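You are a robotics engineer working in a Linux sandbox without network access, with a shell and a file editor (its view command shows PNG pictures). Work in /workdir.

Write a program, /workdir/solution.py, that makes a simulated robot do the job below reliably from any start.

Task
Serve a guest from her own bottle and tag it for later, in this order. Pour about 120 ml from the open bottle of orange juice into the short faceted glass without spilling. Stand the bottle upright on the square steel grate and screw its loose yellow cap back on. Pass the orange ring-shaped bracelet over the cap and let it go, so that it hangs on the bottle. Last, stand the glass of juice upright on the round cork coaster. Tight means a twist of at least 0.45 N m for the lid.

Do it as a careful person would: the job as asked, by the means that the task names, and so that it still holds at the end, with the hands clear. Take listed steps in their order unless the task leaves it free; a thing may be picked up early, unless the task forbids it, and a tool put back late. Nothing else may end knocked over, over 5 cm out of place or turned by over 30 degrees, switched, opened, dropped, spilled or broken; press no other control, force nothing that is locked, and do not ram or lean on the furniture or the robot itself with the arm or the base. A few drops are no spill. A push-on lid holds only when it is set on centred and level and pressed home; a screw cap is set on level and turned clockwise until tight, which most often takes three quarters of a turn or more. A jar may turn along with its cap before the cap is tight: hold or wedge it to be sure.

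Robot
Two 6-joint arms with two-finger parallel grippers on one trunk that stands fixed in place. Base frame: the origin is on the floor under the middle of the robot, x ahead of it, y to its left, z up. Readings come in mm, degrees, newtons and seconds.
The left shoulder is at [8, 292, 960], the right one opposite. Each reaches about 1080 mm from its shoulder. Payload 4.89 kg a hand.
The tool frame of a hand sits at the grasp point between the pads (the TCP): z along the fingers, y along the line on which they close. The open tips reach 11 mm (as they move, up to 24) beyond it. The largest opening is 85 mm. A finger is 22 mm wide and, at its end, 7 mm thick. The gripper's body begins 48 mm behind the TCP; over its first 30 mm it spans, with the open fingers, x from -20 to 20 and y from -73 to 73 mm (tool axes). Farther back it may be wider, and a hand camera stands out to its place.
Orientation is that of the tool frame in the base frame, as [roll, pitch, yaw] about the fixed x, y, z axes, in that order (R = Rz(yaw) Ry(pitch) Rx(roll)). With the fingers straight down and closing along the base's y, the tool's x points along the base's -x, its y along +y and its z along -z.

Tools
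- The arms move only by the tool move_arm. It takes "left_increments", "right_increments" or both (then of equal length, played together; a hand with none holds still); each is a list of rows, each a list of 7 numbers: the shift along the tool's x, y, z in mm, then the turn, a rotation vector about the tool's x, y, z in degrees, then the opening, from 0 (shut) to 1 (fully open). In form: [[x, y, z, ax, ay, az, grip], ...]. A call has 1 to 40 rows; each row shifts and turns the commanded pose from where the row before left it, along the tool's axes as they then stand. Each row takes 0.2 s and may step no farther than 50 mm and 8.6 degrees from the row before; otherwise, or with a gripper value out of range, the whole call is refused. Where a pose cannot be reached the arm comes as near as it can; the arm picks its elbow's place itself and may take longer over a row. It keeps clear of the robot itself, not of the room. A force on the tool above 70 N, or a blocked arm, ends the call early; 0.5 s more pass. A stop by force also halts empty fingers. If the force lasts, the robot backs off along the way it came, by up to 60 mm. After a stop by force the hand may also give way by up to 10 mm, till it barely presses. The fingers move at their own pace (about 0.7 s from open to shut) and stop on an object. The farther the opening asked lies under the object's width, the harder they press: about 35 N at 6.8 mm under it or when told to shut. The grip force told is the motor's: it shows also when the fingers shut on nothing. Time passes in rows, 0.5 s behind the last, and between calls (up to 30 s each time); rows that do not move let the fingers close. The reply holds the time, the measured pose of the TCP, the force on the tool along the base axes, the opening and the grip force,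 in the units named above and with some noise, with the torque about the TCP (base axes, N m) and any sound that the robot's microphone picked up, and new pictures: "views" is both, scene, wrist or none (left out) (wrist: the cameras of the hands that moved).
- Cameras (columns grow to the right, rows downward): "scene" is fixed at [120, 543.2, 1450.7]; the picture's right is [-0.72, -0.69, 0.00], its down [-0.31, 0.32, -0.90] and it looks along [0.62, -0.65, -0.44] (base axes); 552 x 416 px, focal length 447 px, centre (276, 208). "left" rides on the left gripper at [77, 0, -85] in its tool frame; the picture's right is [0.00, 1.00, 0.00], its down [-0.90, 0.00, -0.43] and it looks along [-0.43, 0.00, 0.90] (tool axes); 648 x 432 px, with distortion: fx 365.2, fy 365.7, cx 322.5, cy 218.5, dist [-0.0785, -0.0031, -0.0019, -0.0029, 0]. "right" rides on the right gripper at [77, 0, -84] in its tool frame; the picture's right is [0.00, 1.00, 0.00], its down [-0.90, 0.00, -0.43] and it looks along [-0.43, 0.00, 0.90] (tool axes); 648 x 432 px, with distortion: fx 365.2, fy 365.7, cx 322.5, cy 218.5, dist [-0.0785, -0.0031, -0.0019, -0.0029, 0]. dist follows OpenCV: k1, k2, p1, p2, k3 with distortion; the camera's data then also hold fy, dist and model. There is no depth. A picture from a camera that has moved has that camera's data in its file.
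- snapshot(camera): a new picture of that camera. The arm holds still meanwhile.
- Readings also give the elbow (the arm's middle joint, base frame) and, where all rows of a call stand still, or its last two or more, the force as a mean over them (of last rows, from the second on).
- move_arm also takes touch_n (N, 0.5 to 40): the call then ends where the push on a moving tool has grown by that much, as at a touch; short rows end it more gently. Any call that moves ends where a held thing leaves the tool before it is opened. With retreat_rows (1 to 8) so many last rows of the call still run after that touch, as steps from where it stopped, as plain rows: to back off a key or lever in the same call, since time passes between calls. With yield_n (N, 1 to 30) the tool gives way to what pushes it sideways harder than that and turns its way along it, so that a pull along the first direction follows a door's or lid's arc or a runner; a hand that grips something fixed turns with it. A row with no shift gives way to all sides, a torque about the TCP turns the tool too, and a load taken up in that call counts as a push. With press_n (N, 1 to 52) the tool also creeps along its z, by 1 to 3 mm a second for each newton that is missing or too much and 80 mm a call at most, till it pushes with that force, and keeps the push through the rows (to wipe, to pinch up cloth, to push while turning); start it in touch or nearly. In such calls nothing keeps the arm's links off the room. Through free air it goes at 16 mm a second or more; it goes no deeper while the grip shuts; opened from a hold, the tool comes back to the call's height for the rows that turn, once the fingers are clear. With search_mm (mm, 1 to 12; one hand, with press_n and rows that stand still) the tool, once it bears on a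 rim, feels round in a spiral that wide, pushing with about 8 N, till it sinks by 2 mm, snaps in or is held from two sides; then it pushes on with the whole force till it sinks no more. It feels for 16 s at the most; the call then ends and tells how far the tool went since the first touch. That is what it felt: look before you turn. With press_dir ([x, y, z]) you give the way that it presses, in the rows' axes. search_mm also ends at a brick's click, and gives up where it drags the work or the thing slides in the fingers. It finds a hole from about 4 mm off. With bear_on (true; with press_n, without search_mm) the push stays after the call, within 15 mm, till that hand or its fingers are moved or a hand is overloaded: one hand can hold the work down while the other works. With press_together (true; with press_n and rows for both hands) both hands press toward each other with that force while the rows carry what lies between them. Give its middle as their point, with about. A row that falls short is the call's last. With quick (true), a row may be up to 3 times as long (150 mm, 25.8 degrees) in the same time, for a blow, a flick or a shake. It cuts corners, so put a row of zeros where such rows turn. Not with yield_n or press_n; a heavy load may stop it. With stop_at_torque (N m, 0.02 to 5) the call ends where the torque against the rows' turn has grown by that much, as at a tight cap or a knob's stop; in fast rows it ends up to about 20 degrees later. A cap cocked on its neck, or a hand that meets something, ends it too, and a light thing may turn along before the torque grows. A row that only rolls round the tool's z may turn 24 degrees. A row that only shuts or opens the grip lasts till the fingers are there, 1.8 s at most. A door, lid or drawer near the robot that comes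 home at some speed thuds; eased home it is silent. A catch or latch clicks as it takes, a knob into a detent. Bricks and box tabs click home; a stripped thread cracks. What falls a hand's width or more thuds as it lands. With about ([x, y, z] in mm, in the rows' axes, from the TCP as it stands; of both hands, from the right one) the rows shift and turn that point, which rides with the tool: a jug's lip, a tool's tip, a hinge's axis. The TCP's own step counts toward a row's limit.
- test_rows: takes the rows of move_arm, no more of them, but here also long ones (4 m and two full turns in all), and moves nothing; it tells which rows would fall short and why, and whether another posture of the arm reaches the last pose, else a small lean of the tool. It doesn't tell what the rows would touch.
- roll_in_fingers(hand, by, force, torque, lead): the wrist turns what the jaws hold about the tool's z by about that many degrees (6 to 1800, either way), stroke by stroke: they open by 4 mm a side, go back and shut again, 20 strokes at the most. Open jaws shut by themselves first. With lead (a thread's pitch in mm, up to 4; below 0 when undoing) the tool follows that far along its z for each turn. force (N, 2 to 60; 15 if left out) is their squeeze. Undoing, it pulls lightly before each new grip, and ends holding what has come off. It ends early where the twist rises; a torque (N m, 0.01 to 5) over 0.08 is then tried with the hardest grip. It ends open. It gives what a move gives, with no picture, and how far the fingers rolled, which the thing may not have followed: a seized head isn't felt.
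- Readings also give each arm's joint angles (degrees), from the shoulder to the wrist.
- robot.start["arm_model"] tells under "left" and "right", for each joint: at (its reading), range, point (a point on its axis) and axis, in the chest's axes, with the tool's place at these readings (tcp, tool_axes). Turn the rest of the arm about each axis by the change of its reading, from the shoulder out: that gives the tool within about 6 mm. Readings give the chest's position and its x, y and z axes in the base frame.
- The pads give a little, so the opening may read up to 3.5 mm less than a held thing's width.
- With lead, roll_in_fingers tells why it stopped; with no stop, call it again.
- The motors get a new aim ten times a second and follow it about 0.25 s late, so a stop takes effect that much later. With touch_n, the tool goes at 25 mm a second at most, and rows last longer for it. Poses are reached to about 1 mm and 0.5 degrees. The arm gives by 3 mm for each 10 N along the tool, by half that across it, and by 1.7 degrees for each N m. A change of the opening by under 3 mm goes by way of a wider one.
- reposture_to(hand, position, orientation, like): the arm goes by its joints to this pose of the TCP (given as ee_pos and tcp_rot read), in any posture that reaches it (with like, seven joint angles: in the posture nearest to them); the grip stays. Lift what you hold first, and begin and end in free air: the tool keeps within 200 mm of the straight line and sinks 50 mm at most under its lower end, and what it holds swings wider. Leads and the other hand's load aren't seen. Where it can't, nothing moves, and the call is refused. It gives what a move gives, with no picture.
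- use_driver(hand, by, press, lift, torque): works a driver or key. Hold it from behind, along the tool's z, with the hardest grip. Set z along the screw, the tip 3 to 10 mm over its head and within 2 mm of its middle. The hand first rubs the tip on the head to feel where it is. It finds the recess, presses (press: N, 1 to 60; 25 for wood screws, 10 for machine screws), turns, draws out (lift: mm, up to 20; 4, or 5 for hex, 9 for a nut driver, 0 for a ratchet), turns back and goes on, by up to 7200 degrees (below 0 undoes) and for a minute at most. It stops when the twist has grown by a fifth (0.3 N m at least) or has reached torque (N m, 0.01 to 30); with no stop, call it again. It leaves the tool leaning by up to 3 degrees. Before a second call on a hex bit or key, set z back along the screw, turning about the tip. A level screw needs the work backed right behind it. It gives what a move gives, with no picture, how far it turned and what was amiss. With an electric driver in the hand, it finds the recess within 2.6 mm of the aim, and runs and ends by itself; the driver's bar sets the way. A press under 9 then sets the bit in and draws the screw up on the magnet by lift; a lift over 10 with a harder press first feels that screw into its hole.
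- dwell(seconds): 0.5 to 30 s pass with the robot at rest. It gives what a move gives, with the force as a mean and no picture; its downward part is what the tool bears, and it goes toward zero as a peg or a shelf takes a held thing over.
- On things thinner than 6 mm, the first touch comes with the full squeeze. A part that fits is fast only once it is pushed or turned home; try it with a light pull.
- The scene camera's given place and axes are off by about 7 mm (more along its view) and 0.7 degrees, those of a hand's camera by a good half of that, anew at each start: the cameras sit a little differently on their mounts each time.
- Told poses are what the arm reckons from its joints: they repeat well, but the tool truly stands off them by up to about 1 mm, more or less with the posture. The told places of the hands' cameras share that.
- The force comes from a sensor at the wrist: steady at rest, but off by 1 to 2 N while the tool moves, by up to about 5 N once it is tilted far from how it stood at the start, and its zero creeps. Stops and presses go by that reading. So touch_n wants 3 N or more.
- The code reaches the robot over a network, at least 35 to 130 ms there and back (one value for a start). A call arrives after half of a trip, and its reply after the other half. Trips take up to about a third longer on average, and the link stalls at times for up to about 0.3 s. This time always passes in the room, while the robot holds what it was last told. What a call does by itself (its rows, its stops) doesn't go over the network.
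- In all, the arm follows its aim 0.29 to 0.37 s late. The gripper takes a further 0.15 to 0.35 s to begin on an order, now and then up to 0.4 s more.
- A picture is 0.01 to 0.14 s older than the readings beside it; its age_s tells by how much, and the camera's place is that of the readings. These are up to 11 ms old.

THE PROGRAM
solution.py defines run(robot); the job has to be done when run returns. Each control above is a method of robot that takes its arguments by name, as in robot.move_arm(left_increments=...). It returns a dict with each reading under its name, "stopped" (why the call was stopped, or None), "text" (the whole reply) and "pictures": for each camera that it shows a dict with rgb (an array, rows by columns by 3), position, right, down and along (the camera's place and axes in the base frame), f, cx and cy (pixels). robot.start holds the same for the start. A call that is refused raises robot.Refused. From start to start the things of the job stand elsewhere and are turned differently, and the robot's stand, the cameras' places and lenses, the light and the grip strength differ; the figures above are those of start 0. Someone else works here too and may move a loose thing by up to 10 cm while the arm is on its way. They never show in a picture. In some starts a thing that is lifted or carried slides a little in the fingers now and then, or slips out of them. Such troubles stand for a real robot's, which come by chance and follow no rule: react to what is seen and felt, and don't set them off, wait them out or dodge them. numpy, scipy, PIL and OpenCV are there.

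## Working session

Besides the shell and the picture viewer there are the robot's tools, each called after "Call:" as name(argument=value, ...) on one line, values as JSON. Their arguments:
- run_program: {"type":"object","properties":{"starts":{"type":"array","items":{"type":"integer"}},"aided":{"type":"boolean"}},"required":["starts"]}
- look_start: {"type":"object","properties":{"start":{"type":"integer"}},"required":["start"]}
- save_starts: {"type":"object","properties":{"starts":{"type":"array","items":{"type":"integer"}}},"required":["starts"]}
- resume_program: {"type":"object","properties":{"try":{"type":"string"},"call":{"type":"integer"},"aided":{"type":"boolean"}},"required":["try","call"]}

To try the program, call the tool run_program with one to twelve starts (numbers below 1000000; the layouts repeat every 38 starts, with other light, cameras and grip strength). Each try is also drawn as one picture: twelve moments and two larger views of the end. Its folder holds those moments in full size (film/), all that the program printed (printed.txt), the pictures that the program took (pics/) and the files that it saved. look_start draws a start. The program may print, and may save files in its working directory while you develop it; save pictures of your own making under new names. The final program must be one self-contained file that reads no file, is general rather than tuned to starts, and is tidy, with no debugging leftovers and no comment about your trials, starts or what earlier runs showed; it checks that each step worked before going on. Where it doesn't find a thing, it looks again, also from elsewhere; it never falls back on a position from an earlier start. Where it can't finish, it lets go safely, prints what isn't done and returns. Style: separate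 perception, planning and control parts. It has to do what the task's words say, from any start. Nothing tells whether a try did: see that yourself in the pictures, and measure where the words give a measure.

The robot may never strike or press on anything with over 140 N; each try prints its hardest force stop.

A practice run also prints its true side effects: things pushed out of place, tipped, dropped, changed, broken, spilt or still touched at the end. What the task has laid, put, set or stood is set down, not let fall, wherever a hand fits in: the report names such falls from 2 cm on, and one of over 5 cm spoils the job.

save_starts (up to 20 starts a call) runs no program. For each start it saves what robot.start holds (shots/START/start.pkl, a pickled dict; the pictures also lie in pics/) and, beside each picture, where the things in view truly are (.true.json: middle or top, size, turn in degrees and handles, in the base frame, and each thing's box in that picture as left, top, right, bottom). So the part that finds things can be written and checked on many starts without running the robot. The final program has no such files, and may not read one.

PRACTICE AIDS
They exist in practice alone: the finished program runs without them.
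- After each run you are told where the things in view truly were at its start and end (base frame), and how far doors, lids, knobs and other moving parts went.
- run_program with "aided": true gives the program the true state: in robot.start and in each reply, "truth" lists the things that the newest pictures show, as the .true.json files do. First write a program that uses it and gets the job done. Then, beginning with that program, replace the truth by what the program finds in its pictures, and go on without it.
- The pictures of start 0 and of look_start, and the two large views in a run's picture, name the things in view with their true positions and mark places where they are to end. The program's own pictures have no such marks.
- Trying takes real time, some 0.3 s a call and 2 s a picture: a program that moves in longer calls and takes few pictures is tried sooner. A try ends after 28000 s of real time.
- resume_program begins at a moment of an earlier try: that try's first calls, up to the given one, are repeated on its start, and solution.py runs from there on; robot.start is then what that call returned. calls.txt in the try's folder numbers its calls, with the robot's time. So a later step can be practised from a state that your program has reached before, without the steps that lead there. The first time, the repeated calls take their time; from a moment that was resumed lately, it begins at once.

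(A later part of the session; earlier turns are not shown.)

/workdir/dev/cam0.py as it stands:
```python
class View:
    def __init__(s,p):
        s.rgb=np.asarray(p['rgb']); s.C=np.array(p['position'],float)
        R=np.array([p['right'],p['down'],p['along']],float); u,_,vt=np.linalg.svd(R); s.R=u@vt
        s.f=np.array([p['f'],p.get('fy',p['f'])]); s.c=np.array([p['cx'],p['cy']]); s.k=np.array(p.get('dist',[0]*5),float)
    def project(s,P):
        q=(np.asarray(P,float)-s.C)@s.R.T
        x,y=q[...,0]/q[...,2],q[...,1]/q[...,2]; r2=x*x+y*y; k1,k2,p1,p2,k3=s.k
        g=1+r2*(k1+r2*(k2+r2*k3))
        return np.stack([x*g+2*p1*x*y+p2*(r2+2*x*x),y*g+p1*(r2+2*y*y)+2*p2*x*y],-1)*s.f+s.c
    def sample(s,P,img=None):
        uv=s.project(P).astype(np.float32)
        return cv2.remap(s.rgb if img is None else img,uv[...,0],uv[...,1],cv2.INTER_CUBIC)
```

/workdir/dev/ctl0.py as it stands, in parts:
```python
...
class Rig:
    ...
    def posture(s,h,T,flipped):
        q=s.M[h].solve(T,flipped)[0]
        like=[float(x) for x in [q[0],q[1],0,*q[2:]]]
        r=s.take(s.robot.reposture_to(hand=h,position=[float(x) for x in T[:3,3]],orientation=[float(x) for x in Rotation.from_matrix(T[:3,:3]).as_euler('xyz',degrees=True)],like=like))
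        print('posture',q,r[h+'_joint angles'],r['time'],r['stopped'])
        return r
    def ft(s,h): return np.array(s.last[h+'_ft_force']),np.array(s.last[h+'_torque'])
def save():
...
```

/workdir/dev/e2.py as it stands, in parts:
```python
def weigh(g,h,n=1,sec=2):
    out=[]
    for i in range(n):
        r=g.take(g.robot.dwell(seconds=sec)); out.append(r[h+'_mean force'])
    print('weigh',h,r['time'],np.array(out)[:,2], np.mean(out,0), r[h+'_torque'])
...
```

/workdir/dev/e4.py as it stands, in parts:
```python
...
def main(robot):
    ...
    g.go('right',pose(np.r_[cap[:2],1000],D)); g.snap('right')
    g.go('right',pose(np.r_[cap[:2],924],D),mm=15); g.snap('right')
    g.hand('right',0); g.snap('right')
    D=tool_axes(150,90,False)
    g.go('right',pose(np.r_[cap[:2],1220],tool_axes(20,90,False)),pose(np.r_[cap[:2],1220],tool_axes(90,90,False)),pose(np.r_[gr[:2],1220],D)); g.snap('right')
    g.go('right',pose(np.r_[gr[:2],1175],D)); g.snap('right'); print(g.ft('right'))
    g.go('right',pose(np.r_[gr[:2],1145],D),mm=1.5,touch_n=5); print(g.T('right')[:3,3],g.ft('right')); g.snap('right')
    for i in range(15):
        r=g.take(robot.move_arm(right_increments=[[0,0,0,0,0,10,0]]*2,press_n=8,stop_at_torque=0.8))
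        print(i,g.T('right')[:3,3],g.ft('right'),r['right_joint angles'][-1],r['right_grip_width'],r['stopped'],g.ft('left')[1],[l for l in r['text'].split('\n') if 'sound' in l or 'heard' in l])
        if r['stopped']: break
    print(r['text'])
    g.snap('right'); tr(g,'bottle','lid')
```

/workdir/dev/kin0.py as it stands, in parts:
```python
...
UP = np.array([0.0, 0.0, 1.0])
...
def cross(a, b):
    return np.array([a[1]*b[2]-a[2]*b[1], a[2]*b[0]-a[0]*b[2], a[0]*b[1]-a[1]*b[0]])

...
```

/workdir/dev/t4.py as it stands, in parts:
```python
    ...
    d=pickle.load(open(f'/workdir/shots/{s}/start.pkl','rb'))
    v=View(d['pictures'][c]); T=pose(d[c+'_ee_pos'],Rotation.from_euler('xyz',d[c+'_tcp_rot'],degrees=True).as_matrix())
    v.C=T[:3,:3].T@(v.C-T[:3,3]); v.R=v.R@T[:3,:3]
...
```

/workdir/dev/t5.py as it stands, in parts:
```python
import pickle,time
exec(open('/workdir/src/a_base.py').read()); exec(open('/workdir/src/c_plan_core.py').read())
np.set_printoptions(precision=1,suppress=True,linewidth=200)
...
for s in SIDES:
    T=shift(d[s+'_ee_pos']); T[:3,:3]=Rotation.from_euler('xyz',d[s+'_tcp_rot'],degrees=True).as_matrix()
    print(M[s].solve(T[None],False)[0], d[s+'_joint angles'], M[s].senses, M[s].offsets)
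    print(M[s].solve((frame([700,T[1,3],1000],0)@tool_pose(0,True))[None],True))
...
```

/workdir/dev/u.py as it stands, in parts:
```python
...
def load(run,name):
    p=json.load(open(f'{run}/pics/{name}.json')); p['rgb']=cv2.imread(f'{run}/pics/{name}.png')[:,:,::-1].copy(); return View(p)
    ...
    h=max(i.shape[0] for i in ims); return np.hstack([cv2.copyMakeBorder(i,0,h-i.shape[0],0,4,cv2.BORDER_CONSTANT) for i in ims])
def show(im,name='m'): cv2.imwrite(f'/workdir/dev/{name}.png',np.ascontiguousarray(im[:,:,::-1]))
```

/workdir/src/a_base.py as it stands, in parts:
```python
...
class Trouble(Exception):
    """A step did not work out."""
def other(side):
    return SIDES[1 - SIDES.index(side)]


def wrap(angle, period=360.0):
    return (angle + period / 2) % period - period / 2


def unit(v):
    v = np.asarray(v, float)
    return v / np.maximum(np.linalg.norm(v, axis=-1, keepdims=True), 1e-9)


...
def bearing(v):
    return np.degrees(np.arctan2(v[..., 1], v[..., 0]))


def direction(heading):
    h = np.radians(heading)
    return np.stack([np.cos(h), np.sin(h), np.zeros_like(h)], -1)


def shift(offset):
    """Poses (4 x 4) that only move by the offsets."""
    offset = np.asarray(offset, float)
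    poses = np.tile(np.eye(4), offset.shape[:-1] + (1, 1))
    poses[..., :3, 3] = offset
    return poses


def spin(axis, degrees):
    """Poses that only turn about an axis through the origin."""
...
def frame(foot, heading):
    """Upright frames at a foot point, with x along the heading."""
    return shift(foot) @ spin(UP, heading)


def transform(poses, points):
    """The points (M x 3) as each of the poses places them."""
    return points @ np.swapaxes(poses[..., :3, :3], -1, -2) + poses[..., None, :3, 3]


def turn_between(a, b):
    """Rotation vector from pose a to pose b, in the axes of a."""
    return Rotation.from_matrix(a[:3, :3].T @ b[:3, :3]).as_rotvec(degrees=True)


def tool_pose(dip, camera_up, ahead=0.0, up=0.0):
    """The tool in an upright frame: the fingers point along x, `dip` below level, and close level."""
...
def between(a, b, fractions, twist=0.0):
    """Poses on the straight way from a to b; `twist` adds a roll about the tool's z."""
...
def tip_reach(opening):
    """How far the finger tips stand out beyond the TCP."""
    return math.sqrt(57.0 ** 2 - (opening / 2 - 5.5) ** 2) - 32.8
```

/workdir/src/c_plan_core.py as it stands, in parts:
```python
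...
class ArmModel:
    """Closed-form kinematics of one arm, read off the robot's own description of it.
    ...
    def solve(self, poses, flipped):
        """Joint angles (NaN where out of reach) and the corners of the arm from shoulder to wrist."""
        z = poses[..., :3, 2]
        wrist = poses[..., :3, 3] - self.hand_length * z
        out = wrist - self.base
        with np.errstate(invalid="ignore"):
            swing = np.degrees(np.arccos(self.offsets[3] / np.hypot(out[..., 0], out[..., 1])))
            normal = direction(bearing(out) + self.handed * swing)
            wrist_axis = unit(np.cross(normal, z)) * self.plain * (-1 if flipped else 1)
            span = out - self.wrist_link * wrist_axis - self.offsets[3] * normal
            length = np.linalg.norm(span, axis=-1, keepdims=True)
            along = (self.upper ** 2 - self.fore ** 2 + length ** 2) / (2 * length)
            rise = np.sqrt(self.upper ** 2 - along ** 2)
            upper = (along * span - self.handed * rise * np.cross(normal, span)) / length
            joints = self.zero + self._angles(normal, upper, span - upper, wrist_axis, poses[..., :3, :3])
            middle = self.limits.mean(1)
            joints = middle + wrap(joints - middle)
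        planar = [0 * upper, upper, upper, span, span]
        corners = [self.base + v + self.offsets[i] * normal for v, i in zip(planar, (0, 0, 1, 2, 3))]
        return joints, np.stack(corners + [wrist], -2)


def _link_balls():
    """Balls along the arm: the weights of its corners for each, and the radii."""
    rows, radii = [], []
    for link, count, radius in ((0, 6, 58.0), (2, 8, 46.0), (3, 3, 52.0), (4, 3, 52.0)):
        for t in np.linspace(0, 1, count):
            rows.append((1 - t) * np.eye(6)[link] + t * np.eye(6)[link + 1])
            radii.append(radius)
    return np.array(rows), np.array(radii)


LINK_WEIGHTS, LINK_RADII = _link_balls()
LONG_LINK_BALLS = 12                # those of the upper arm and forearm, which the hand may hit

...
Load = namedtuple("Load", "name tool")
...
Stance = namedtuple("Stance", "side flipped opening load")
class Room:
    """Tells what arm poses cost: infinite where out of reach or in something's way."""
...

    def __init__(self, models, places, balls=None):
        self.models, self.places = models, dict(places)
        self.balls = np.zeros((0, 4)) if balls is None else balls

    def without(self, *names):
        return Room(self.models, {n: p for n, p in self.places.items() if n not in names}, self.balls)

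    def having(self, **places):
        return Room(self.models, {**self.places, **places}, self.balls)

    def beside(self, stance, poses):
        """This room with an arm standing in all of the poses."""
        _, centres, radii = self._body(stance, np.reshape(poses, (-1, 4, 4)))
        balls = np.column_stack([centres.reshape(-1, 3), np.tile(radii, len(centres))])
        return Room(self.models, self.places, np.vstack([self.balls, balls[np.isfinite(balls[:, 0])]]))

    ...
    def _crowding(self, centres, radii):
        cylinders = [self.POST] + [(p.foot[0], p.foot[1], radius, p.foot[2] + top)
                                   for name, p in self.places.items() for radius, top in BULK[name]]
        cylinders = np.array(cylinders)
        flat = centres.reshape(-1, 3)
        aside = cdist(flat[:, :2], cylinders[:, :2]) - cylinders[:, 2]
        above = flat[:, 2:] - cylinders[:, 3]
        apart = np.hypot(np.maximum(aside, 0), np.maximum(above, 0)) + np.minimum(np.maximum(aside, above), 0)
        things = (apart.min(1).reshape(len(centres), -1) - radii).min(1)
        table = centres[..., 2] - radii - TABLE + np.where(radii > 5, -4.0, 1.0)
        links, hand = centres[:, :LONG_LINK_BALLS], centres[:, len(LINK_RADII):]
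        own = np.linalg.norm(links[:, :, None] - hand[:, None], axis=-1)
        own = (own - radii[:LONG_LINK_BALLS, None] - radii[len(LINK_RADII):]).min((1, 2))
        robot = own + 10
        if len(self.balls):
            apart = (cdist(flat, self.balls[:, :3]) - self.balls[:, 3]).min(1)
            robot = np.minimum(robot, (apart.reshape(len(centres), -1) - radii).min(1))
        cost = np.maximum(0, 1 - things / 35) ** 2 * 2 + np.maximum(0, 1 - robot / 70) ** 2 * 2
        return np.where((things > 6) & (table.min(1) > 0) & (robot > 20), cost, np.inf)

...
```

```bash
cd /workdir/src; python3 - <<'E'
s=open('c_plan_core.py').read()
s=s.replace('''    for link, count, radius in ((0, 6, 58.0), (2, 8, 46.0), (3, 3, 52.0), (4, 3, 52.0)):
        for t in np.linspace(0, 1, count):''','''    for link, first, count, radius in ((0, 0.25, 5, 58.0), (2, 0, 8, 46.0), (3, 0, 3, 52.0), (4, 0.5, 2, 52.0)):
        for t in np.linspace(first, 1, count):''')
s=s.replace("LONG_LINK_BALLS = 12 ","LONG_LINK_BALLS = 11 ")
s=s.replace('''            swing = np.degrees(np.arccos(self.offsets[3] / np.hypot(out[..., 0], out[..., 1])))
''','''            radius = np.hypot(out[..., 0], out[..., 1])
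            swing = np.degrees(np.arccos(self.offsets[3] / np.where(radius > 170, radius, np.nan)))
''')
s=s.replace('''    def __init__(self, models, places, balls=None):
        self.models, self.places = models, dict(places)
        self.balls = np.zeros((0, 4)) if balls is None else balls

    def without(self, *names):
        return Room(self.models, {n: p for n, p in self.places.items() if n not in names}, self.balls)

    def having(self, **places):
        return Room(self.models, {**self.places, **places}, self.balls)
''','''    def __init__(self, models, places, floor=TABLE, balls=np.zeros((0, 4))):
        self.models, self.places, self.floor, self.balls = models, dict(places), floor, balls

    def without(self, *names):
        return Room(self.models, {n: p for n, p in self.places.items() if n not in names}, self.floor, self.balls)

    def having(self, name, place):
        return Room(self.models, {**self.places, name: place}, self.floor, self.balls)
''')
s=s.replace("return Room(self.models, self.places, np.vstack([self.balls, balls[np.isfinite(balls[:, 0])]]))","return Room(self.models, self.places, self.floor, np.vstack([self.balls, balls[np.isfinite(balls[:, 0])]]))")
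s=s.replace("        table = centres[..., 2] - radii - TABLE + np.where(radii > 5, -4.0, 1.0)\n","        table = (centres[..., 2] - radii - self.floor + np.where(radii > 5, -4.0, 1.0))[:, UPPER_ARM_BALLS:]\n")
s=s.replace("LONG_LINK_BALLS = 11 ","UPPER_ARM_BALLS = 5\nLONG_LINK_BALLS = 11 ")
open('c_plan_core.py','w').write(s)
E
cat > d_plan_tasks.py <<'E'

# A way to hold a thing: the wrist posture, the tool's pose in the thing's frame, the opening
# before the fingers close, and a cost that ranks it.
Grip = namedtuple("Grip", "flipped tool opening cost")
# A grip used by one arm from one heading.
Grasp = namedtuple("Grasp", "cost side grip heading")
Pour = namedtuple("Pour", "cost grasp heading sense watch")
Screw = namedtuple("Screw", "cost side grip first last")
NO_GRASP = Grasp(np.inf, None, None, None)

HEADINGS = np.arange(-180.0, 180.0, 5.0)
WIDTH = {"bottle": 73.5, "glass": 73.0, "cap": 41.0, "ring": 64.0}
CAMERA_IN_TOOL = np.array([77.0, 0.0, -84.0])
LIFT = 30.0                         # how far a thing is raised before it is carried


def side_grip(dip, height, back, cost, flipped=True):
    return Grip(flipped, tool_pose(dip, flipped, -back, height), FULL_OPENING, cost)


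def top_grip(name, dip, camera_up, cost):
    """A grip on a flat thing with the lowest corner of the pads just clear of the counter."""
    tip, sin, cos = tip_reach(WIDTH[name]), math.sin(math.radians(dip)), math.cos(math.radians(dip))
    ahead = 11 * sin - tip * cos - 11 * (dip - 45) / 45
    tool = tool_pose(dip, camera_up, ahead, 2 + tip * sin + 11 * cos)
    return Grip(False, tool, min(FULL_OPENING, WIDTH[name] + 24), cost)


LEVEL_GRIPS = [side_grip(0, 95, 0, 0.0), side_grip(0, 95, 6, 1.0)]
GRIPS = {
    "bottle": LEVEL_GRIPS + [side_grip(22, 105, 7, 2.0, flipped=False)],
    "glass": [side_grip(16, 41, 5, 0.0), side_grip(12, 44, 5, 0.5), side_grip(8, 47, 6, 1.2)],
    "cap": [top_grip("cap", 90, False, 0.0), top_grip("cap", 75, False, 1.0), top_grip("cap", 60, False, 2.0),
            top_grip("cap", 45, True, 4.0)],
    "ring": [top_grip("ring", 90, False, 0.0), top_grip("ring", 75, False, 0.5), top_grip("ring", 60, False, 1.0),
             top_grip("ring", 48, True, 2.0), top_grip("ring", 38, True, 3.0)],
}


def approach(name, tool):
    """Tool poses in the thing's frame, from where the hand has a good look up to the grip."""
    if HEIGHT[name] < 20:
        steps = [(0, 0, 75), (0, 0, 35), (0, 0, 0)]
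    else:
        steps = [(-125, 0, 50 if name == "bottle" else 35), (-75, 0, 0), (-35, 0, 0), (0, 0, 0)]
    return shift(steps) @ tool


def handling_cost(room, side, name, grip, foot, headings):
    """For each heading, the cost of taking the thing from this spot or leaving it there."""
    frames = frame(foot, headings)[:, None]
    under = [n for n in ("grate", "coaster") if n in room.places and foot[2] > TABLE + 3
             and gap(room.places[n].foot, foot) < RADIUS[n]]
    empty = Stance(side, grip.flipped, grip.opening, None)
    loaded = Stance(side, grip.flipped, WIDTH[name], Load(name, grip.tool))
    room = room.without(name)
    cost = grip.cost + room.without(*under).cost(empty, frames @ approach(name, grip.tool))
    possible = np.isfinite(cost)
    cost[possible] += 0.3 * room.cost(loaded, frames[possible] @ shift(LIFT * UP) @ grip.tool)
    return cost


def plan_grasp(room, side, name, grip):
    """The best heading to take a thing from: the bottle by its flats, the bracelet beside its chip."""
    place = room.places[name]
    if name == "bottle":
        skew = np.repeat([0.0, -5.0, 5.0, -10.0, 10.0], 4)
        headings, extra = wrap(place.yaw + np.tile([0, 90, 180, 270], 5) + skew), np.abs(skew) / 4
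    elif name == "ring":
        headings, extra = HEADINGS, np.maximum(0, np.abs(wrap(HEADINGS - place.yaw, 180)) - 40) / 15
    else:
        headings, extra = HEADINGS, 0.0
    return cheapest(room, side, grip, place.foot, headings,
                    handling_cost(room, side, name, grip, place.foot, headings) + extra)


def plan_setting_down(room, side, name, grip, foot, extra=0.0):
    return cheapest(room, side, grip, foot, HEADINGS, handling_cost(room, side, name, grip, foot, HEADINGS) + extra)


def cheapest(room, side, grip, foot, headings, costs):
    """The grasp of least cost; among equals, the one that points most nearly away from the shoulder."""
    costs = costs + np.abs(wrap(headings - bearing(foot - room.models[side].base))) / 300
    best = int(np.argmin(costs))
    return Grasp(costs[best], side, grip, headings[best])


def least(plans):
    return min(plans, key=lambda plan: plan.cost, default=NO_GRASP)


def plan_move(room, name, foot, sides=SIDES):
    """The grasp with which one arm takes a thing and also gets it to the foot point."""
    def both_ends(side, grip):
        grasp = plan_grasp(room, side, name, grip)
        if not np.isfinite(grasp.cost):
            return NO_GRASP
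        return grasp._replace(cost=grasp.cost + plan_setting_down(room, side, name, grip, foot).cost)

    return least(both_ends(side, grip) for side in sides for grip in GRIPS[name])


def free_spots(room, name, count=24):
    """Clear spots among the things, hence on the counter, roomy and central ones first."""
    feet = np.array([p.foot[:2] for p in room.places.values()])
    walls = ConvexHull(feet, qhull_options="QJ").equations
    spots = np.array(list(itertools.product(np.arange(520.0, 1000.0, 30.0), np.arange(-360.0, 361.0, 30.0))))
    spots = spots[(spots @ walls[:, :2].T + walls[:, 2]).max(1) < 40]
    space = np.min([np.linalg.norm(spots - p.foot[:2], axis=1) - RADIUS[n] - RADIUS[name]
                    for n, p in room.places.items() if n != name], axis=0)
    rank = np.linalg.norm(spots - (820, 0), axis=1) - 2 * np.minimum(space, 90)
    chosen = []
    for spot in spots[space > 20][np.argsort(rank[space > 20])]:
        if len(chosen) < count and all(gap(spot, c) > 50 for c in chosen):
            chosen.append(np.append(spot, TABLE))
    return chosen


def plan_relay(room, name, judge, good_enough=4.0):
    """A spot to move a thing to so that the next step, which `judge` prices, becomes possible."""
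    best_cost, best_spot = np.inf, None
    for tried, spot in enumerate(free_spots(room, name)):
        move = plan_move(room, name, spot)
        if move.cost < best_cost:
            heading = plan_setting_down(room, move.side, name, move.grip, spot).heading
            after = judge(room.having(name, Place(spot, heading)))
            if move.cost + after < best_cost:
                best_cost, best_spot = move.cost + after, spot
            if after < good_enough / 2:
                break
        if best_spot is not None and tried >= 7:
            break
    return best_cost, best_spot


def pouring_frames(glass, heading, sense, tilts):
    """Poses of the bottle as it tips sideways (sense +1: to the left of the heading) over the glass."""
    tilts = np.asarray(tilts, float)
    rad = np.radians(tilts)
    clear = LIFT + BOTTLE_MOUTH * np.cos(rad) + (37 - MOUTH_RADIUS) * np.sin(rad)
    back = np.interp(tilts, (0, 30, 55, 65), (110, 65, 20, 10))
    lip = np.stack([0 * tilts, -sense * back, np.maximum(clear, HEIGHT["glass"] + 32)], -1)
    tipped = shift(lip) @ spin((1, 0, 0), -sense * tilts) @ shift((0, -sense * MOUTH_RADIUS, -BOTTLE_MOUTH))
    return frame(glass, np.asarray(heading)[..., None]) @ tipped


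def plan_tipping(room, side, grip):
    """Cost, heading and sense of the pour for an arm that holds the bottle, and the watcher's pose."""
    glass = room.places["glass"].foot
    room = room.without("bottle")
    pourer = Stance(side, True, WIDTH["bottle"], Load("bottle", grip.tool))
    watcher = Stance(other(side), True, FULL_OPENING, None)
    headings = np.arange(-90.0, 91.0, 10.0)
    ways = [(heading, sense) for sense in (1, -1) for heading in headings]
    poses = np.concatenate([pouring_frames(glass, headings, sense, (0, 20, 40, 60, 72, 90)) for sense in (1, -1)])
    poses = poses @ grip.tool
    costs = room.cost(pourer, poses)
    stands = [tool_pose(0, True, -back, 110) for back in (160, 210, 270)]
    posts = np.concatenate([frame(glass, headings) @ stand for stand in stands])
    best = Pour(np.inf, None, None, None, None)
    for i in np.argsort(costs)[:8]:
        if costs[i] >= best.cost:
            break
        heading, sense = ways[i]
        slant = np.abs(np.cos(np.radians(np.tile(headings, 3) - heading - 90 * sense)))
        watch = room.beside(pourer, poses[i]).cost(watcher, posts[:, None]) / 2
        watch += slant ** 2 + np.repeat((0.0, 0.6, 1.5), len(headings))
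        if costs[i] + watch.min() < best.cost:
            best = Pour(costs[i] + watch.min(), None, heading, sense, posts[watch.argmin()])
    return best


def top_of(room, name):
    return room.places[name].foot + HEIGHT[name] * UP


def plan_pour(room):
    """The whole pour with the things where they stand, up to the bottle's place on the grate."""
    def with_arm(side):
        grasp = least(plan_grasp(room, side, "bottle", grip) for grip in LEVEL_GRIPS)
        if not np.isfinite(grasp.cost):
            return NO_GRASP
        pour = plan_tipping(room, side, grasp.grip)
        standing = plan_setting_down(room, side, "bottle", grasp.grip, top_of(room, "grate"))
        return pour._replace(cost=pour.cost + grasp.cost + min(standing.cost, 6.0) / 2, grasp=grasp)

    return least(with_arm(side) for side in SIDES)


def plan_strokes(room, side, grip, tool):
    """The widest clockwise sweep of headings in which a hand can turn the cap on the bottle."""
    seat = room.places["bottle"].foot + CAP_SEAT * UP
    ways = frame(seat, HEADINGS)[:, None] @ shift([(0, 0, 0), (0, 0, 25)]) @ tool
    free = room.without("bottle", "cap").cost(Stance(side, False, grip.opening, None), ways) < 4.5
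    roll = room.models[side].solve(ways[:, 0], False)[0][:, 5]
    first, steps = None, 0
    for i in np.flatnonzero(free):
        n = 0
        while n < 60 and free[i - n - 1] and abs(roll[i - n - 1] - roll[i - n]) < 30:
            n += 1
        if n > steps:
            first, steps = HEADINGS[i], n
    if steps < 7:
        return Screw(np.inf, side, grip, None, None)
    return Screw(grip.cost + 30 / steps, side, grip, first, first - 5.0 * steps)


def plan_holding(room, side):
    return least(plan_grasp(room, side, "bottle", grip) for grip in LEVEL_GRIPS)


def plan_capping(room):
    """The grasp that picks the cap up, priced with the holding and turning that follow."""
    def with_grip(side, grip, hold):
        held = frame(room.places["bottle"].foot, hold.heading) @ hold.grip.tool
        screw = plan_strokes(room.beside(Stance(hold.side, True, WIDTH["bottle"], None), held), side, grip, grip.tool)
        if not np.isfinite(screw.cost):
            return NO_GRASP
        grasp = plan_grasp(room, side, "cap", grip)
        return grasp._replace(cost=grasp.cost + screw.cost + hold.cost / 2)

    holds = {side: plan_holding(room.without("cap"), other(side)) for side in SIDES}
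    return least(with_grip(side, grip, hold) for side, hold in holds.items() if np.isfinite(hold.cost)
                 for grip in GRIPS["cap"])


def plan_hanging(room, side, grip, tool):
    """The heading at which a hand lowers the bracelet over the cap."""
    seat = room.places["bottle"].foot + RING_SEAT * UP
    ways = frame(seat, HEADINGS)[:, None] @ shift([(0, 0, 0), (0, 0, 45), (0, 0, 90)]) @ tool
    costs = room.without("bottle", "ring").cost(Stance(side, False, grip.opening, None), ways)
    return cheapest(room, side, grip, seat, HEADINGS, costs)


def plan_tagging(room):
    """The grasp that picks the bracelet up, priced with hanging it on the bottle."""
    def with_grip(side, grip):
        grasp = plan_grasp(room, side, "ring", grip)
        if not np.isfinite(grasp.cost):
            return NO_GRASP
        return grasp._replace(cost=grasp.cost + plan_hanging(room, side, grip, grip.tool).cost)

    return least(with_grip(side, grip) for side in SIDES for grip in GRIPS["ring"])


def plan_look(room, stance, now, target, pitch, distance):
    """Tool poses, best first, from which the hand's camera sees a point about as asked."""
    headings, poses, extra = np.arange(-180.0, 180.0, 15.0), [], []
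    for steeper, farther in itertools.product((0, -10, 10, -20), (1.0, 1.25, 0.85, 1.55)):
        tool = tool_pose(pitch + steeper + (-21 if stance.flipped else 21), stance.flipped)
        sight = direction(0.0) * math.cos(math.radians(pitch + steeper)) - UP * math.sin(math.radians(pitch + steeper))
        tool[:3, 3] = -distance * farther * sight - tool[:3, :3] @ CAMERA_IN_TOOL
        poses.append(frame(target, headings) @ tool)
        extra += [abs(steeper) / 12 + abs(math.log(farther)) * 5] * len(headings)
    poses = np.concatenate(poses)
    costs = room.cost(stance, poses[:, None]) + extra + np.linalg.norm(poses[:, :3, 3] - now[:3, 3], axis=1) / 600
    costs += np.abs(wrap(np.tile(headings, 16) - bearing(target - room.models[stance.side].base))) / 90
    bottle = room.places.get("bottle")
    if bottle and gap(bottle.foot, target) > 60:
        cameras = transform(poses, CAMERA_IN_TOOL[None])
        rays = target + np.linspace(0, 1, 16)[:, None] * (cameras - target)
        near = np.linalg.norm(rays[..., :2] - bottle.foot[:2], axis=-1) < 75
        costs += 4 * (near & (rays[..., 2] < bottle.foot[2] + 260)).any(1)
    order = np.argsort(costs)
    return poses[order[np.isfinite(costs[order])]]


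def rest_pose(side, flipped):
    """High and close to the shoulder, clear of all things and of the other arm."""
    y = 1 if side == "left" else -1
    if flipped:
        return frame((590, 400 * y, 1260), 0.0) @ tool_pose(25, True)
    return frame((420, 370 * y, 1260), 0.0) @ tool_pose(90, False)


E
cat > e_control.py <<'E'
# ======================================================================================
# Control
# ======================================================================================

# The most that one row moves (mm, degrees), and whether moves start and end softly.
Pace = namedtuple("Pace", "shift turn soft")
BRISK = Pace(44.0, 8.0, False)
STEADY = Pace(24.0, 5.0, True)
GENTLE = Pace(12.0, 3.0, True)
CREEP = Pace(1.6, 1.0, False)
ROWS_PER_CALL = 40


class Arms:
    """Moves the two arms along given poses and keeps their latest readings."""

    def __init__(self, robot):
        self.robot, self.readings = robot, robot.start
        self.models = {side: ArmModel(robot.start, side) for side in SIDES}
        self.command = {side: FULL_OPENING for side in SIDES}
        self.load = {side: None for side in SIDES}

    def _call(self, control, **arguments):
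        try:
            self.readings = getattr(self.robot, control)(**arguments)
        except self.robot.Refused as refusal:
            raise Trouble(f"{control} was refused: {refusal}") from refusal
        return self.readings["stopped"]

    def pose(self, side):
        pose = shift(self.readings[side + "_ee_pos"])
        pose[:3, :3] = Rotation.from_euler("xyz", self.readings[side + "_tcp_rot"], degrees=True).as_matrix()
        return pose

    def width(self, side):
        return self.readings[side + "_grip_width"]

    def force(self, side):
        return np.array(self.readings.get(side + "_mean force", self.readings[side + "_ft_force"]))

    def torque(self, side):
        return np.array(self.readings[side + "_torque"])

    def stance(self, side):
        flipped = self.readings[side + "_joint angles"][5] < 0
        return Stance(side, flipped, self.width(side), self.load[side])

    def wait(self, seconds):
        self._call("dwell", seconds=seconds)

    def picture(self, side):
        return self.robot.snapshot(camera=side)["pictures"][side]

    def send(self, side, poses, **options):
        """One call that steps through the poses; tells why it stopped early, if it did."""
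        rows, now = [], self.pose(side)
        for pose in poses:
            step = now[:3, :3].T @ (pose[:3, 3] - now[:3, 3])
            rows.append([*step.tolist(), *turn_between(now, pose).tolist(), self.command[side] / FULL_OPENING])
            now = pose
        return self._call("move_arm", **{side + "_increments": rows}, **options)

    def follow(self, side, path, pace, **options):
        """Goes along a path of poses at a pace; tells why it stopped early, if it did."""
        path = [self.pose(side), *path]
        spans = [max(np.linalg.norm(b[:3, 3] - a[:3, 3]) / pace.shift,
                     np.linalg.norm(turn_between(a, b)) / pace.turn, 1e-6) for a, b in zip(path, path[1:])]
        clock = np.concatenate([[0.0], np.cumsum(spans)])
        calls = math.ceil(clock[-1] / (ROWS_PER_CALL - 5))
        count = math.ceil(clock[-1] / calls) + (4 if pace.soft else 0)
        row = np.arange(count) + 0.5
        speed = np.minimum(1, np.minimum(row, count - row) / 4) if pace.soft else np.ones(count)
        for call in range(calls):
            marks = np.interp((call + np.cumsum(speed) / speed.sum()) * clock[-1] / calls, clock, range(len(path)))
            legs = np.minimum(marks.astype(int), len(path) - 2)
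            poses = [between(path[i], path[i + 1], [mark - i])[0] for i, mark in zip(legs, marks)]
            stopped = self.send(side, poses, **options)
            if stopped:
                return stopped
            self._make_good(side, poses[-1], 3.0)
        return None

    def _make_good(self, side, goal, tolerance):
        """Takes up what is left between the tool and its goal."""
        now = self.pose(side)
        off, turned = np.linalg.norm(goal[:3, 3] - now[:3, 3]), np.linalg.norm(turn_between(now, goal))
        if off > 20 or turned > 6:
            raise Trouble(f"the {side} arm fell short by {off:.0f} mm and {turned:.0f} degrees")
        if off > tolerance or turned > tolerance * 0.6:
            self.send(side, between(now, goal, (0.5, 1.0)))

    def move(self, side, path, pace, tolerance=3.0):
        """Goes along a path that should be free, to within the tolerance."""
        stopped = self.follow(side, path, pace)
        if stopped:
            raise Trouble(f"the {side} arm was {stopped}")
        self._make_good(side, path[-1], tolerance)

    def feel(self, side, goal, newtons):
        """Creeps toward the goal until the tool meets something; tells whether it did."""
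        return self.follow(side, [goal], CREEP, touch_n=newtons) is not None

    def grip(self, side, opening):
        self.command[side] = float(np.clip(opening, 0.0, FULL_OPENING))
        self.send(side, [self.pose(side)])
        return self.width(side)

    def reposture(self, side, pose, flipped):
        joints = self.models[side].solve(pose[None], flipped)[0][0].tolist()
        angles = Rotation.from_matrix(pose[:3, :3]).as_euler("xyz", degrees=True)
        self._call("reposture_to", hand=side, position=pose[:3, 3].tolist(), orientation=angles.tolist(),
                   like=joints[:2] + [0.0] + joints[2:])
        if self.stance(side).flipped != flipped:
            raise Trouble(f"the {side} wrist did not change its posture")


E
cd /workdir; cat > dev/t6.py <<'E'
import pickle,time,json,sys
for f in ('a_base','c_plan_core','d_plan_tasks'): exec(open(f'/workdir/src/{f}.py').read())
np.set_printoptions(precision=1,suppress=True,linewidth=200)
KEY={'bottle':'bottle','glass':'glass','grate':'grate','bracelet':'ring','coaster':'coaster','lid':'cap'}
def truth(s):
    T={}
    for c in ['scene','left','right']:
        for t in json.load(open(f'/workdir/shots/{s}/pics/000_{c}.true.json'))['things']: T[KEY[t['name'].split()[-1]]]=Place(np.array([*t['centre'][:2],900.]),t['yaw']+(90 if 'brace' in t['name'] else 0))
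    return T
exec(open('/workdir/dev/cam0.py').read())
def cap(d):
    v=View(d['pictures']['scene']); f=v.rgb.astype(float)+5
    x,y=np.meshgrid(np.arange(400,1000,2.),np.arange(-450,300,2.)); o=v.sample(np.stack([x,y,0*x+912],-1)).astype(np.float32)+5
    ye=(o[...,1]-o[...,2])/(o[...,1]+o[...,2]); sc=cv2.blur(ye,(13,13))-cv2.blur(ye,(41,41)); i=np.unravel_index(sc.argmax(),sc.shape)
    return Place(np.array([x[i],y[i],900.]),0)
def dip(g): return round(math.degrees(math.asin(-g.tool[2,2]))) if g else None
def S(g): return 'NONE' if not np.isfinite(g.cost) else '%s d%d h%d c%.1f'%(g.side[0],dip(g.grip),g.heading,g.cost)
if __name__=='__main__':
  for s in range(38):
    d=pickle.load(open(f'/workdir/shots/{s}/start.pkl','rb')); M={a:ArmModel(d,a) for a in SIDES}
    P=truth(s); P.setdefault('cap',cap(d)); R=Room(M,P); t=time.time()
    p=plan_pour(R); out='%2d pour %s'%(s,'NONE' if not np.isfinite(p.cost) else '%s | h%d s%d c%.1f'%(S(p.grasp),p.heading,p.sense,p.cost))
    if p.cost>4:
        c,spot=plan_relay(R,'glass',lambda r:plan_pour(r).cost); out+=' relay c%.1f %s'%(c,spot)
        if c+2<p.cost: R=R.having('glass',Place(spot,0)); p=plan_pour(R); out+=' -> '+S(p.grasp)
    best=least(plan_capping(R.having('bottle',Place(top_of(R,'grate'),y))) for y in (0,30,60))
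    R=R.having('bottle',Place(top_of(R,'grate'),0))
    out+=' || cap%s '%P['cap'].foot[:2].astype(int)+S(best)+' ring '+S(plan_tagging(R.without('cap')))+' glass '+S(plan_move(R.without('cap','ring'),'glass',top_of(R,'coaster')))
    print(out,'%.1fs'%(time.time()-t),flush=True)
E
python3 dev/t6.py
```

```text
 0 pour l d0 h-12 c4.2 | h30 s-1 c5.5 relay c2.1 [850.  60. 900.] -> r d0 h-2 c0.6 || cap[ 744 -116] r d90 h25 c0.5 ring r d90 h30 c0.3 glass l d16 h-50 c0.1 0.6s
 1 pour NONE relay cinf None || cap[716 -64] r d60 h30 c7.8 ring r d48 h10 c2.0 glass NONE 0.3s
 2 pour r d0 h-11 c0.1 | h10 s1 c1.5 || cap[ 700 -280] r d90 h80 c1.0 ring r d90 h30 c0.1 glass r d16 h50 c0.7 0.3s
 3 pour r d0 h41 c0.1 | h0 s1 c1.5 || cap[686 -52] r d75 h75 c3.2 ring r d75 h40 c0.6 glass l d16 h-15 c0.0 0.4s
 4 pour NONE relay c2.9 [910. 120. 900.] -> r d0 h18 c0.0 || cap[ 796 -160] NONE ring r d75 h15 c0.5 glass l d16 h-20 c0.0 0.3s
 5 pour r d0 h-17 c0.1 | h10 s1 c1.4 || cap[ 802 -180] r d90 h20 c0.5 ring r d48 h15 c2.1 glass r d16 h25 c0.2 0.3s
 6 pour l d0 h-55 c1.4 | h30 s-1 c2.8 || cap[600 -22] l d90 h-40 c0.5 ring r d60 h35 c1.1 glass l d16 h-15 c0.0 0.3s
 7 pour NONE relay c7.9 [940. 150. 900.] -> r d0 h-15 c2.8 || cap[776  18] r d60 h110 c5.6 ring r d60 h30 c1.1 glass l d16 h-45 c0.2 0.5s
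 8 pour r d0 h17 c0.0 | h10 s1 c1.4 || cap[700  48] r d90 h35 c0.5 ring r d90 h60 c0.1 glass l d16 h-45 c0.2 0.5s
 9 pour r d0 h33 c2.6 | h30 s1 c3.9 || cap[718 -54] r d75 h100 c3.2 ring r d75 h25 c0.5 glass l d16 h-55 c0.5 0.3s
10 pour l d0 h-33 c0.0 | h20 s-1 c1.4 || cap[ 501 -100] l d90 h-50 c0.5 ring r d75 h25 c0.6 glass l d16 h-10 c0.0 0.4s
11 pour l d0 h-60 c0.6 | h30 s-1 c1.9 || cap[600  16] r d90 h15 c0.7 ring l d90 h-60 c0.0 glass l d16 h-10 c0.4 0.4s
12 pour l d0 h-39 c0.1 | h10 s-1 c1.4 || cap[784 -60] r d75 h25 c3.3 ring r d75 h10 c0.7 glass l d16 h-5 c0.0 0.3s
13 pour l d0 h-21 c0.2 | h30 s-1 c1.5 || cap[600  19] l d75 h-35 c2.5 ring l d75 h-55 c0.5 glass l d16 h-25 c0.1 0.4s
14 pour l d0 h-75 c1.0 | h30 s-1 c2.3 || cap[ 628 -110] r d90 h45 c0.6 ring r d75 h10 c0.5 glass l d16 h-45 c0.4 0.4s
15 pour r d0 h9 c0.0 | h10 s1 c1.4 || cap[600 -52] l d90 h-40 c1.5 ring r d75 h-5 c0.8 glass l d16 h-25 c0.1 0.4s
16 pour r d0 h18 c0.0 | h30 s1 c1.3 || cap[ 578 -100] r d90 h30 c0.5 ring r d75 h-5 c0.5 glass l d16 h-55 c0.3 0.4s
17 pour NONE relay c3.0 [940.  60. 900.] -> l d0 h-57 c1.7 || cap[742  36] l d75 h-160 c3.7 ring r d90 h55 c0.1 glass l d16 h-20 c0.1 1.0s
18 pour l d0 h-13 c0.2 | h0 s-1 c2.3 || cap[ 704 -104] l d75 h-40 c3.0 ring l d48 h-55 c2.0 glass r d16 h20 c1.3 0.3s
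19 pour l d0 h-14 c1.4 | h30 s-1 c2.7 || cap[812 132] l d75 h-130 c2.9 ring r d38 h30 c3.7 glass l d16 h-25 c0.1 0.3s
20 pour l d0 h-45 c0.1 | h10 s-1 c1.7 || cap[750 -94] r d90 h25 c0.5 ring r d48 h-10 c2.1 glass NONE 0.4s
21 pour r d0 h10 c0.1 | h0 s1 c1.4 || cap[ 566 -100] l d90 h-45 c0.5 ring r d75 h0 c0.5 glass NONE 0.4s
22 pour r d0 h10 c0.1 | h0 s1 c1.5 || cap[ 700 -225] r d75 h-155 c3.1 ring r d90 h0 c0.0 glass r d12 h15 c3.1 0.3s
23 pour NONE relay cinf None || cap[ 694 -114] r d75 h25 c3.0 ring r d75 h5 c0.5 glass r d16 h25 c0.1 1.2s
24 pour r d0 h43 c0.3 | h30 s1 c1.6 || cap[600 -89] r d90 h30 c0.5 ring r d90 h10 c0.0 glass l d16 h-25 c0.0 0.4s
25 pour r d0 h18 c0.1 | h10 s1 c1.5 || cap[ 564 -100] r d90 h75 c1.4 ring r d90 h-30 c0.1 glass l d16 h-20 c0.1 0.4s
26 pour r d0 h26 c0.7 | h10 s1 c2.1 || cap[ 716 -322] r d90 h-25 c0.6 ring r d90 h55 c0.2 glass l d16 h-25 c0.0 0.3s
27 pour r d0 h-11 c0.9 | h30 s1 c2.2 || cap[ 607 -100] r d90 h30 c0.5 ring r d75 h5 c0.5 glass l d16 h-25 c0.1 0.4s
28 pour l d0 h-22 c0.9 | h30 s-1 c2.3 || cap[594   2] l d90 h-40 c0.9 ring l d90 h-30 c0.1 glass l d16 h-40 c0.4 0.4s
29 pour l d0 h-59 c2.1 | h10 s-1 c4.0 relay c4.7 [730.   0. 900.] || cap[ 776 -140] l d60 h-40 c5.3 ring r d38 h-30 c4.7 glass l d12 h-10 c2.9 0.3s
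30 pour NONE relay c3.0 [910.  30. 900.] -> r d0 h-37 c0.2 || cap[ 700 -216] r d90 h75 c1.4 ring r d90 h20 c0.4 glass l d16 h-25 c0.0 0.4s
31 pour l d0 h-21 c0.0 | h30 s-1 c1.3 || cap[724 -62] r d90 h30 c0.5 ring r d90 h45 c0.1 glass l d16 h-15 c0.1 0.4s
32 pour r d0 h15 c0.1 | h10 s1 c1.4 || cap[ 710 -178] NONE ring r d75 h-45 c0.7 glass l d16 h0 c0.1 0.3s
33 pour l d0 h18 c0.3 | h30 s-1 c1.7 || cap[ 804 -132] r d90 h20 c0.5 ring r d90 h-10 c0.0 glass l d12 h-15 c2.4 0.4s
34 pour r d0 h7 c0.1 | h10 s1 c1.5 || cap[ 648 -132] r d90 h75 c0.8 ring r d75 h50 c0.6 glass l d16 h-55 c0.5 0.3s
35 pour r d0 h11 c0.0 | h30 s1 c1.4 || cap[651 -50] r d75 h30 c3.0 ring r d75 h5 c0.5 glass l d16 h-40 c0.1 0.4s
36 pour r d0 h49 c0.3 | h10 s1 c1.6 || cap[600 -58] l d90 h-40 c0.5 ring r d48 h0 c2.0 glass r d16 h30 c0.0 0.3s
37 pour l d0 h-32 c0.1 | h30 s-1 c1.5 || cap[ 643 -150] r d90 h50 c0.6 ring r d75 h10 c0.5 glass l d12 h-30 c3.2 0.4s
```

```bash
cd /workdir/src; cat > b_see_core.py <<'E'
# ======================================================================================
# Perception
# ======================================================================================


def smooth(image, sigma):
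    return cv2.GaussianBlur(image, (0, 0), sigma)


def seen_mean(values, least_share=0.5):
    """The mean over the last axis of what was in view; NaN where too little was."""
    seen = np.isfinite(values)
    count = seen.sum(-1)
    mean = np.where(seen, values, 0).sum(-1) / np.maximum(count, 1)
    return np.where(count >= max(1, least_share * values.shape[-1]), mean, np.nan)


def grid(steps, reach):
    """All offsets of up to `reach` steps each way along each axis."""
    return np.array(list(itertools.product(range(-reach, reach + 1), repeat=len(steps)))) * steps


def climb(score, start, steps, scales, reach=3):
    """Maximises score(parameters, scale) on ever finer grids; gives the best parameters and score."""
    best, value = np.asarray(start, float), np.nan
    for scale in scales:
        for _ in range(3):
            offsets = grid(np.asarray(steps, float) * scale, reach)
            values = np.nan_to_num(score(best + offsets, scale), nan=-np.inf)
            if not np.isfinite(values.max()):
                return best, -np.inf
            i = values.argmax()
            best, value = best + offsets[i], values[i]
            if np.all(np.abs(offsets[i]) <= np.abs(offsets).max(0) * 0.99):
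                break
    return best, value


class View:
    """A picture of a hand's camera, to be sampled at points of the room."""

    def __init__(self, picture, tool, opening, mount=np.eye(4)):
        self.rgb = np.asarray(picture["rgb"], np.float32)
        self.tool, self.opening = tool, opening
        told = shift(picture["position"])
        axes = np.column_stack([picture["right"], picture["down"], picture["along"]])
        told[:3, :3] = Rotation.from_matrix(axes).as_matrix()
        self.told, self.camera = told, told @ mount
        self.eye = self.camera[:3, 3]
        self.focal = float(picture["f"]), float(picture.get("fy", picture["f"]))
        self.centre = float(picture["cx"]), float(picture["cy"])
        self.distortion = [float(k) for k in picture.get("dist", np.zeros(5))]
        self.layers = {}

    def pixels(self, local):
        """Columns and rows of points given in the camera's frame."""
        local = np.asarray(local, np.float32)
        depth = np.maximum(local[..., 2], 1.0)
        x, y = local[..., 0] / depth, local[..., 1] / depth
        k1, k2, p1, p2, k3 = self.distortion
        r2 = np.minimum(x * x + y * y, 2.0)
        gain = 1 + r2 * (k1 + r2 * (k2 + r2 * k3))
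        x, y = np.clip(x, -2, 2), np.clip(y, -2, 2)
        u = (x * gain + 2 * p1 * x * y + p2 * (r2 + 2 * x * x)) * self.focal[0] + self.centre[0]
        v = (y * gain + 2 * p2 * x * y + p1 * (r2 + 2 * y * y)) * self.focal[1] + self.centre[1]
        return np.where(local[..., 2] > 1, u, -10), v

    def project(self, points):
        return self.pixels((points - self.eye) @ self.camera[:3, :3])

    @staticmethod
    def lookup(image, u, v):
        size, width = u.size, 1024
        maps = [np.resize(np.asarray(m, np.float32), (size // width + 1, width)) for m in (u, v)]
        values = cv2.remap(image, *maps, cv2.INTER_LINEAR, borderMode=cv2.BORDER_CONSTANT, borderValue=np.nan)
        return values.ravel()[:size].reshape(u.shape)

    def sample(self, feature, points):
        """A feature of the picture at points of the room; NaN outside it and behind the fingers."""
        if feature not in self.layers:
            self.layers[feature] = np.where(self.fingers(), np.nan, feature(self.rgb)).astype(np.float32)
        return self.lookup(self.layers[feature], *self.project(points))

    def fingers(self):
        """The pixels that the hand's own fingers cover."""
        mask = np.zeros(self.rgb.shape[:2], np.uint8)
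        tip, half = tip_reach(self.opening), self.opening / 2
        parts = [(11, (0, 8), (0, -38)), (12, (7, 15), (-8, -40)), (20, (-8, 36), (-40, -62))]
        for sign, (x, ys, zs) in itertools.product((-1, 1), parts):
            corners = [(a, sign * (half + y), tip + z) for a in (-x, x) for y in ys for z in zs]
            outline = np.column_stack(self.project(transform(self.tool, np.array(corners))))
            cv2.fillConvexPoly(mask, cv2.convexHull(outline.round().astype(np.int32)), 1)
        return cv2.dilate(mask, np.ones((5, 5), np.uint8)) > 0

    def pixel_size(self, point):
        return np.linalg.norm(point - self.eye) / self.focal[0]

    def contrast(self, feature, points, normals, reach):
        """How much higher a feature is just inside an outline than just outside."""
        return self.sample(feature, points - reach * normals) - self.sample(feature, points + reach * normals)


def pad_edges():
    """Points on the outline of the open finger pads in the tool frame, and their outward normals."""
    tip, half = 10.8, FULL_OPENING / 2
    edges = [((11, half + 1.5, tip), (11, half + 6.5, tip), (0.5, 0, 1), 8),
             ((9, half, tip), (-7, half, tip), (0, -1, 0), 8),
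             ((-11, half, tip - 5), (-11, half, tip - 30), (0, -1, 0), 10)]
    points = np.vstack([np.linspace(a, b, count) for a, b, _, count in edges])
    normals = np.vstack([np.tile(unit(normal), (count, 1)) for _, _, normal, count in edges])
    return np.vstack([points, points * [1, -1, 1]]), np.vstack([normals, normals * [1, -1, 1]])


def mount_pose(parameters):
    """Poses from a shift (3 numbers) and a rotation vector (3 numbers)."""
    poses = shift(parameters[..., :3])
    poses[..., :3, :3] = Rotation.from_rotvec(parameters[..., 3:], degrees=True).as_matrix()
    return poses


def mount_from_pads(views):
    """How a camera sits off its told place, from where it sees the open finger pads."""
    grey = smooth(np.median([view.rgb.mean(2) for view in views], axis=0).astype(np.float32), 0.7)
    tool = np.mean([np.linalg.inv(view.told) @ view.tool for view in views], axis=0)
    points, normals = pad_edges()

    def full(parameters):
        return np.insert(parameters, [3, 3], 0.0, axis=-1)

    def score(parameters, scale):
        seen = np.linalg.inv(mount_pose(full(parameters))) @ tool
        dark, light = (View.lookup(grey, *views[0].pixels(transform(seen, points + way * max(scale, 0.3) * normals)))
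                       for way in (-1, 1))
        return seen_mean((light - dark) / (light + dark + 10 if scale > 0.5 else 100))

    coarse = np.insert(grid((1.5, 1.5, 2.0), 7), 3, 0.0, axis=1)
    start = coarse[np.nanargmax(score(coarse, 1.5))]
    return full(climb(score, start, (1, 1, 1.5, 0.7), (0.6, 0.25, 0.1, 0.04), 2)[0])


# ---- what is looked for in a picture ----

def warmth(rgb):
    """High on orange, yellow and cork, low on the counter under any light."""
    red, _, blue = cv2.split(smooth(rgb, 0.7))
    return (red - blue) / (red + blue + 20)


def redness(rgb):
    red, green, _ = cv2.split(smooth(rgb, 0.7))
    return (red - green) / (red + green + 20)


def yellowness(rgb):
    _, green, blue = cv2.split(smooth(rgb, 0.7))
    return (green - blue) / (green + blue + 20)


def brightness(rgb):
    """On a logarithmic scale and without the blue, which the counter's lamps wash out."""
    return np.log(smooth(rgb[..., 0] + rgb[..., 1], 0.6) + 20)


E
cd /workdir; cat > dev/v.py <<'E'
import pickle,json,sys,glob,time,warnings
for f in ('a_base','b_see_core'): exec(open(f'/workdir/src/{f}.py').read())
np.set_printoptions(precision=2,suppress=True,linewidth=200)
def toolof(r,c):
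    T=shift(r[c+'_ee_pos']); T[:3,:3]=Rotation.from_euler('xyz',r[c+'_tcp_rot'],degrees=True).as_matrix(); return T
def oldlog(run):
    out=[]
    for e in pickle.load(open(f'/workdir/runs/{run}/log.pkl','rb')):
        for c,p in e['r']['pictures'].items():
            if c!='scene': out.append((c,p,toolof(e['last'],c),e['last'][c+'_grip_width'],e['tag']))
    return out
def upright(v,xy,z0,z1,half,k=4,img=None,foot=900):
    d=unit(np.r_[np.array(xy[:2])-v.eye[:2],0]); r=np.cross(d,UP)
    a,z=np.meshgrid(np.arange(-half,half,1/k),np.arange(z1,z0,-1/k))
    u,w=v.project(np.r_[xy[:2],foot]+a[...,None]*r+z[...,None]*UP)
    im=cv2.remap((v.rgb if img is None else img).astype(np.uint8),u.astype(np.float32),w.astype(np.float32),cv2.INTER_CUBIC)
    for zz in range(int(z0),int(z1)):
        if zz%10==0:
            y=int((z1-zz)*k); cv2.line(im,(0,y),(12,y),(255,255,255)); cv2.putText(im,str(zz),(14,y+3),0,0.35,(255,255,0))
    for aa in range(-half,half):
        if aa%10==0: x=int((aa+half)*k); cv2.line(im,(x,0),(x,10),(255,255,255)); cv2.line(im,(x,im.shape[0]-10),(x,im.shape[0]),(255,255,255))
    return im
def crop(v,centre,half_mm,size=400,img=None,pts=None,gain=1.0,label=None):
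    u,w=v.project(np.asarray(centre,float)); h=half_mm/v.pixel_size(np.asarray(centre,float)); k=size/2/h
    A=np.array([[k,0,size/2-k*u],[0,k,size/2-k*w]],float)
    im=cv2.warpAffine(np.clip((v.rgb if img is None else img)*gain,0,255).astype(np.uint8),A,(size,size),flags=cv2.INTER_CUBIC)
    if pts is not None:
        pu,pw=v.project(pts.reshape(-1,3))
        for a,b in zip(pu,pw):
            if np.isfinite(a+b): cv2.circle(im,(int((a*k+A[0,2])*16),int((b*k+A[1,2])*16)),14,(0,255,0),-1,cv2.LINE_AA,4)
    if label: cv2.putText(im,str(label),(3,12),0,0.4,(255,255,0))
    return im
def stretch(im,g=9):
    f=(im[...,0]+im[...,1])/2; f=f-cv2.GaussianBlur(f,(0,0),6); return np.repeat(np.clip(128+f*g,0,255)[...,None],3,2)
def hcat(ims):
    h=max(i.shape[0] for i in ims); return np.hstack([cv2.copyMakeBorder(i,0,h-i.shape[0],0,2,cv2.BORDER_CONSTANT) for i in ims])
def tile(ims,cols):
    rows=[hcat(ims[i:i+cols]) for i in range(0,len(ims),cols)]; w=max(r.shape[1] for r in rows)
    return np.vstack([cv2.copyMakeBorder(r,0,2,0,w-r.shape[1],cv2.BORDER_CONSTANT) for r in rows])
def show(im,name='m'): cv2.imwrite(f'/workdir/dev/{name}.png',np.ascontiguousarray(im[:,:,::-1]).astype(np.uint8))
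E
cat > dev/t7.py <<'E'
from v import *
L=oldlog('004_start2')+oldlog('007_start2')
M={}
for c in SIDES:
    vs=[View(p,T,w) for cc,p,T,w,_ in L if cc==c and w>84.5]
    t=time.time(); M[c]=mount_from_pads(vs); print(c,len(vs),M[c],time.time()-t)
    for v in vs[:4]: print('    ',mount_from_pads([v]))
V=[View(p,T,w,mount_pose(M[c])) for c,p,T,w,_ in L if c=='left']
print([ (i,x[4]) for i,x in enumerate([x for x in L if x[0]=='left'])])
gl=np.array([946,-96,900.])
ims=[upright(V[1],gl,-25,115,55,img=stretch(V[1].rgb)),upright(V[14],gl,-25,115,55),upright(V[18],gl,-25,115,55)]
v=V[1]; m=v.rgb.copy(); m[v.fingers()]=m[v.fingers()]*0.5+[0,80,0]
show(tile(ims+[m.astype(np.uint8)],3))
E
cd dev; python3 t7.py
```

```text
left 23 [ 5.61 -0.73  1.69  0.    0.    0.32] 0.2550356388092041
     [ 4.76 -0.75  3.33  0.    0.   -0.72]
     [ 5.54 -0.53  1.34  0.    0.    0.39]
     [ 5.65 -0.71  1.69  0.    0.    0.38]
     [ 5.65 -0.71  1.56  0.    0.    0.35]
right 8 [ 3.04  3.44 -4.75  0.    0.    0.03] 0.0735630989074707
     [ 3.45  3.04 -4.99  0.    0.   -0.8 ]
     [ 3.35  1.95 -3.65  0.    0.   -0.  ]
     [ 5.25 -7.65 14.96  0.    0.    1.65]
     [ 4.15  4.65 -5.43  0.    0.    0.11]
[(0, 'start'), (1, ''), (2, ''), (3, '54'), (4, '56'), (5, '58'), (6, '60'), (7, '62'), (8, '64'), (9, '66'), (10, '68'), (11, '70'), (12, '72'), (13, '74'), (14, '76'), (15, '78'), (16, '80'), (17, '82'), (18, ''), (19, ''), (20, ''), (21, ''), (22, ''), (23, ''), (24, ''), (25, '')]
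```

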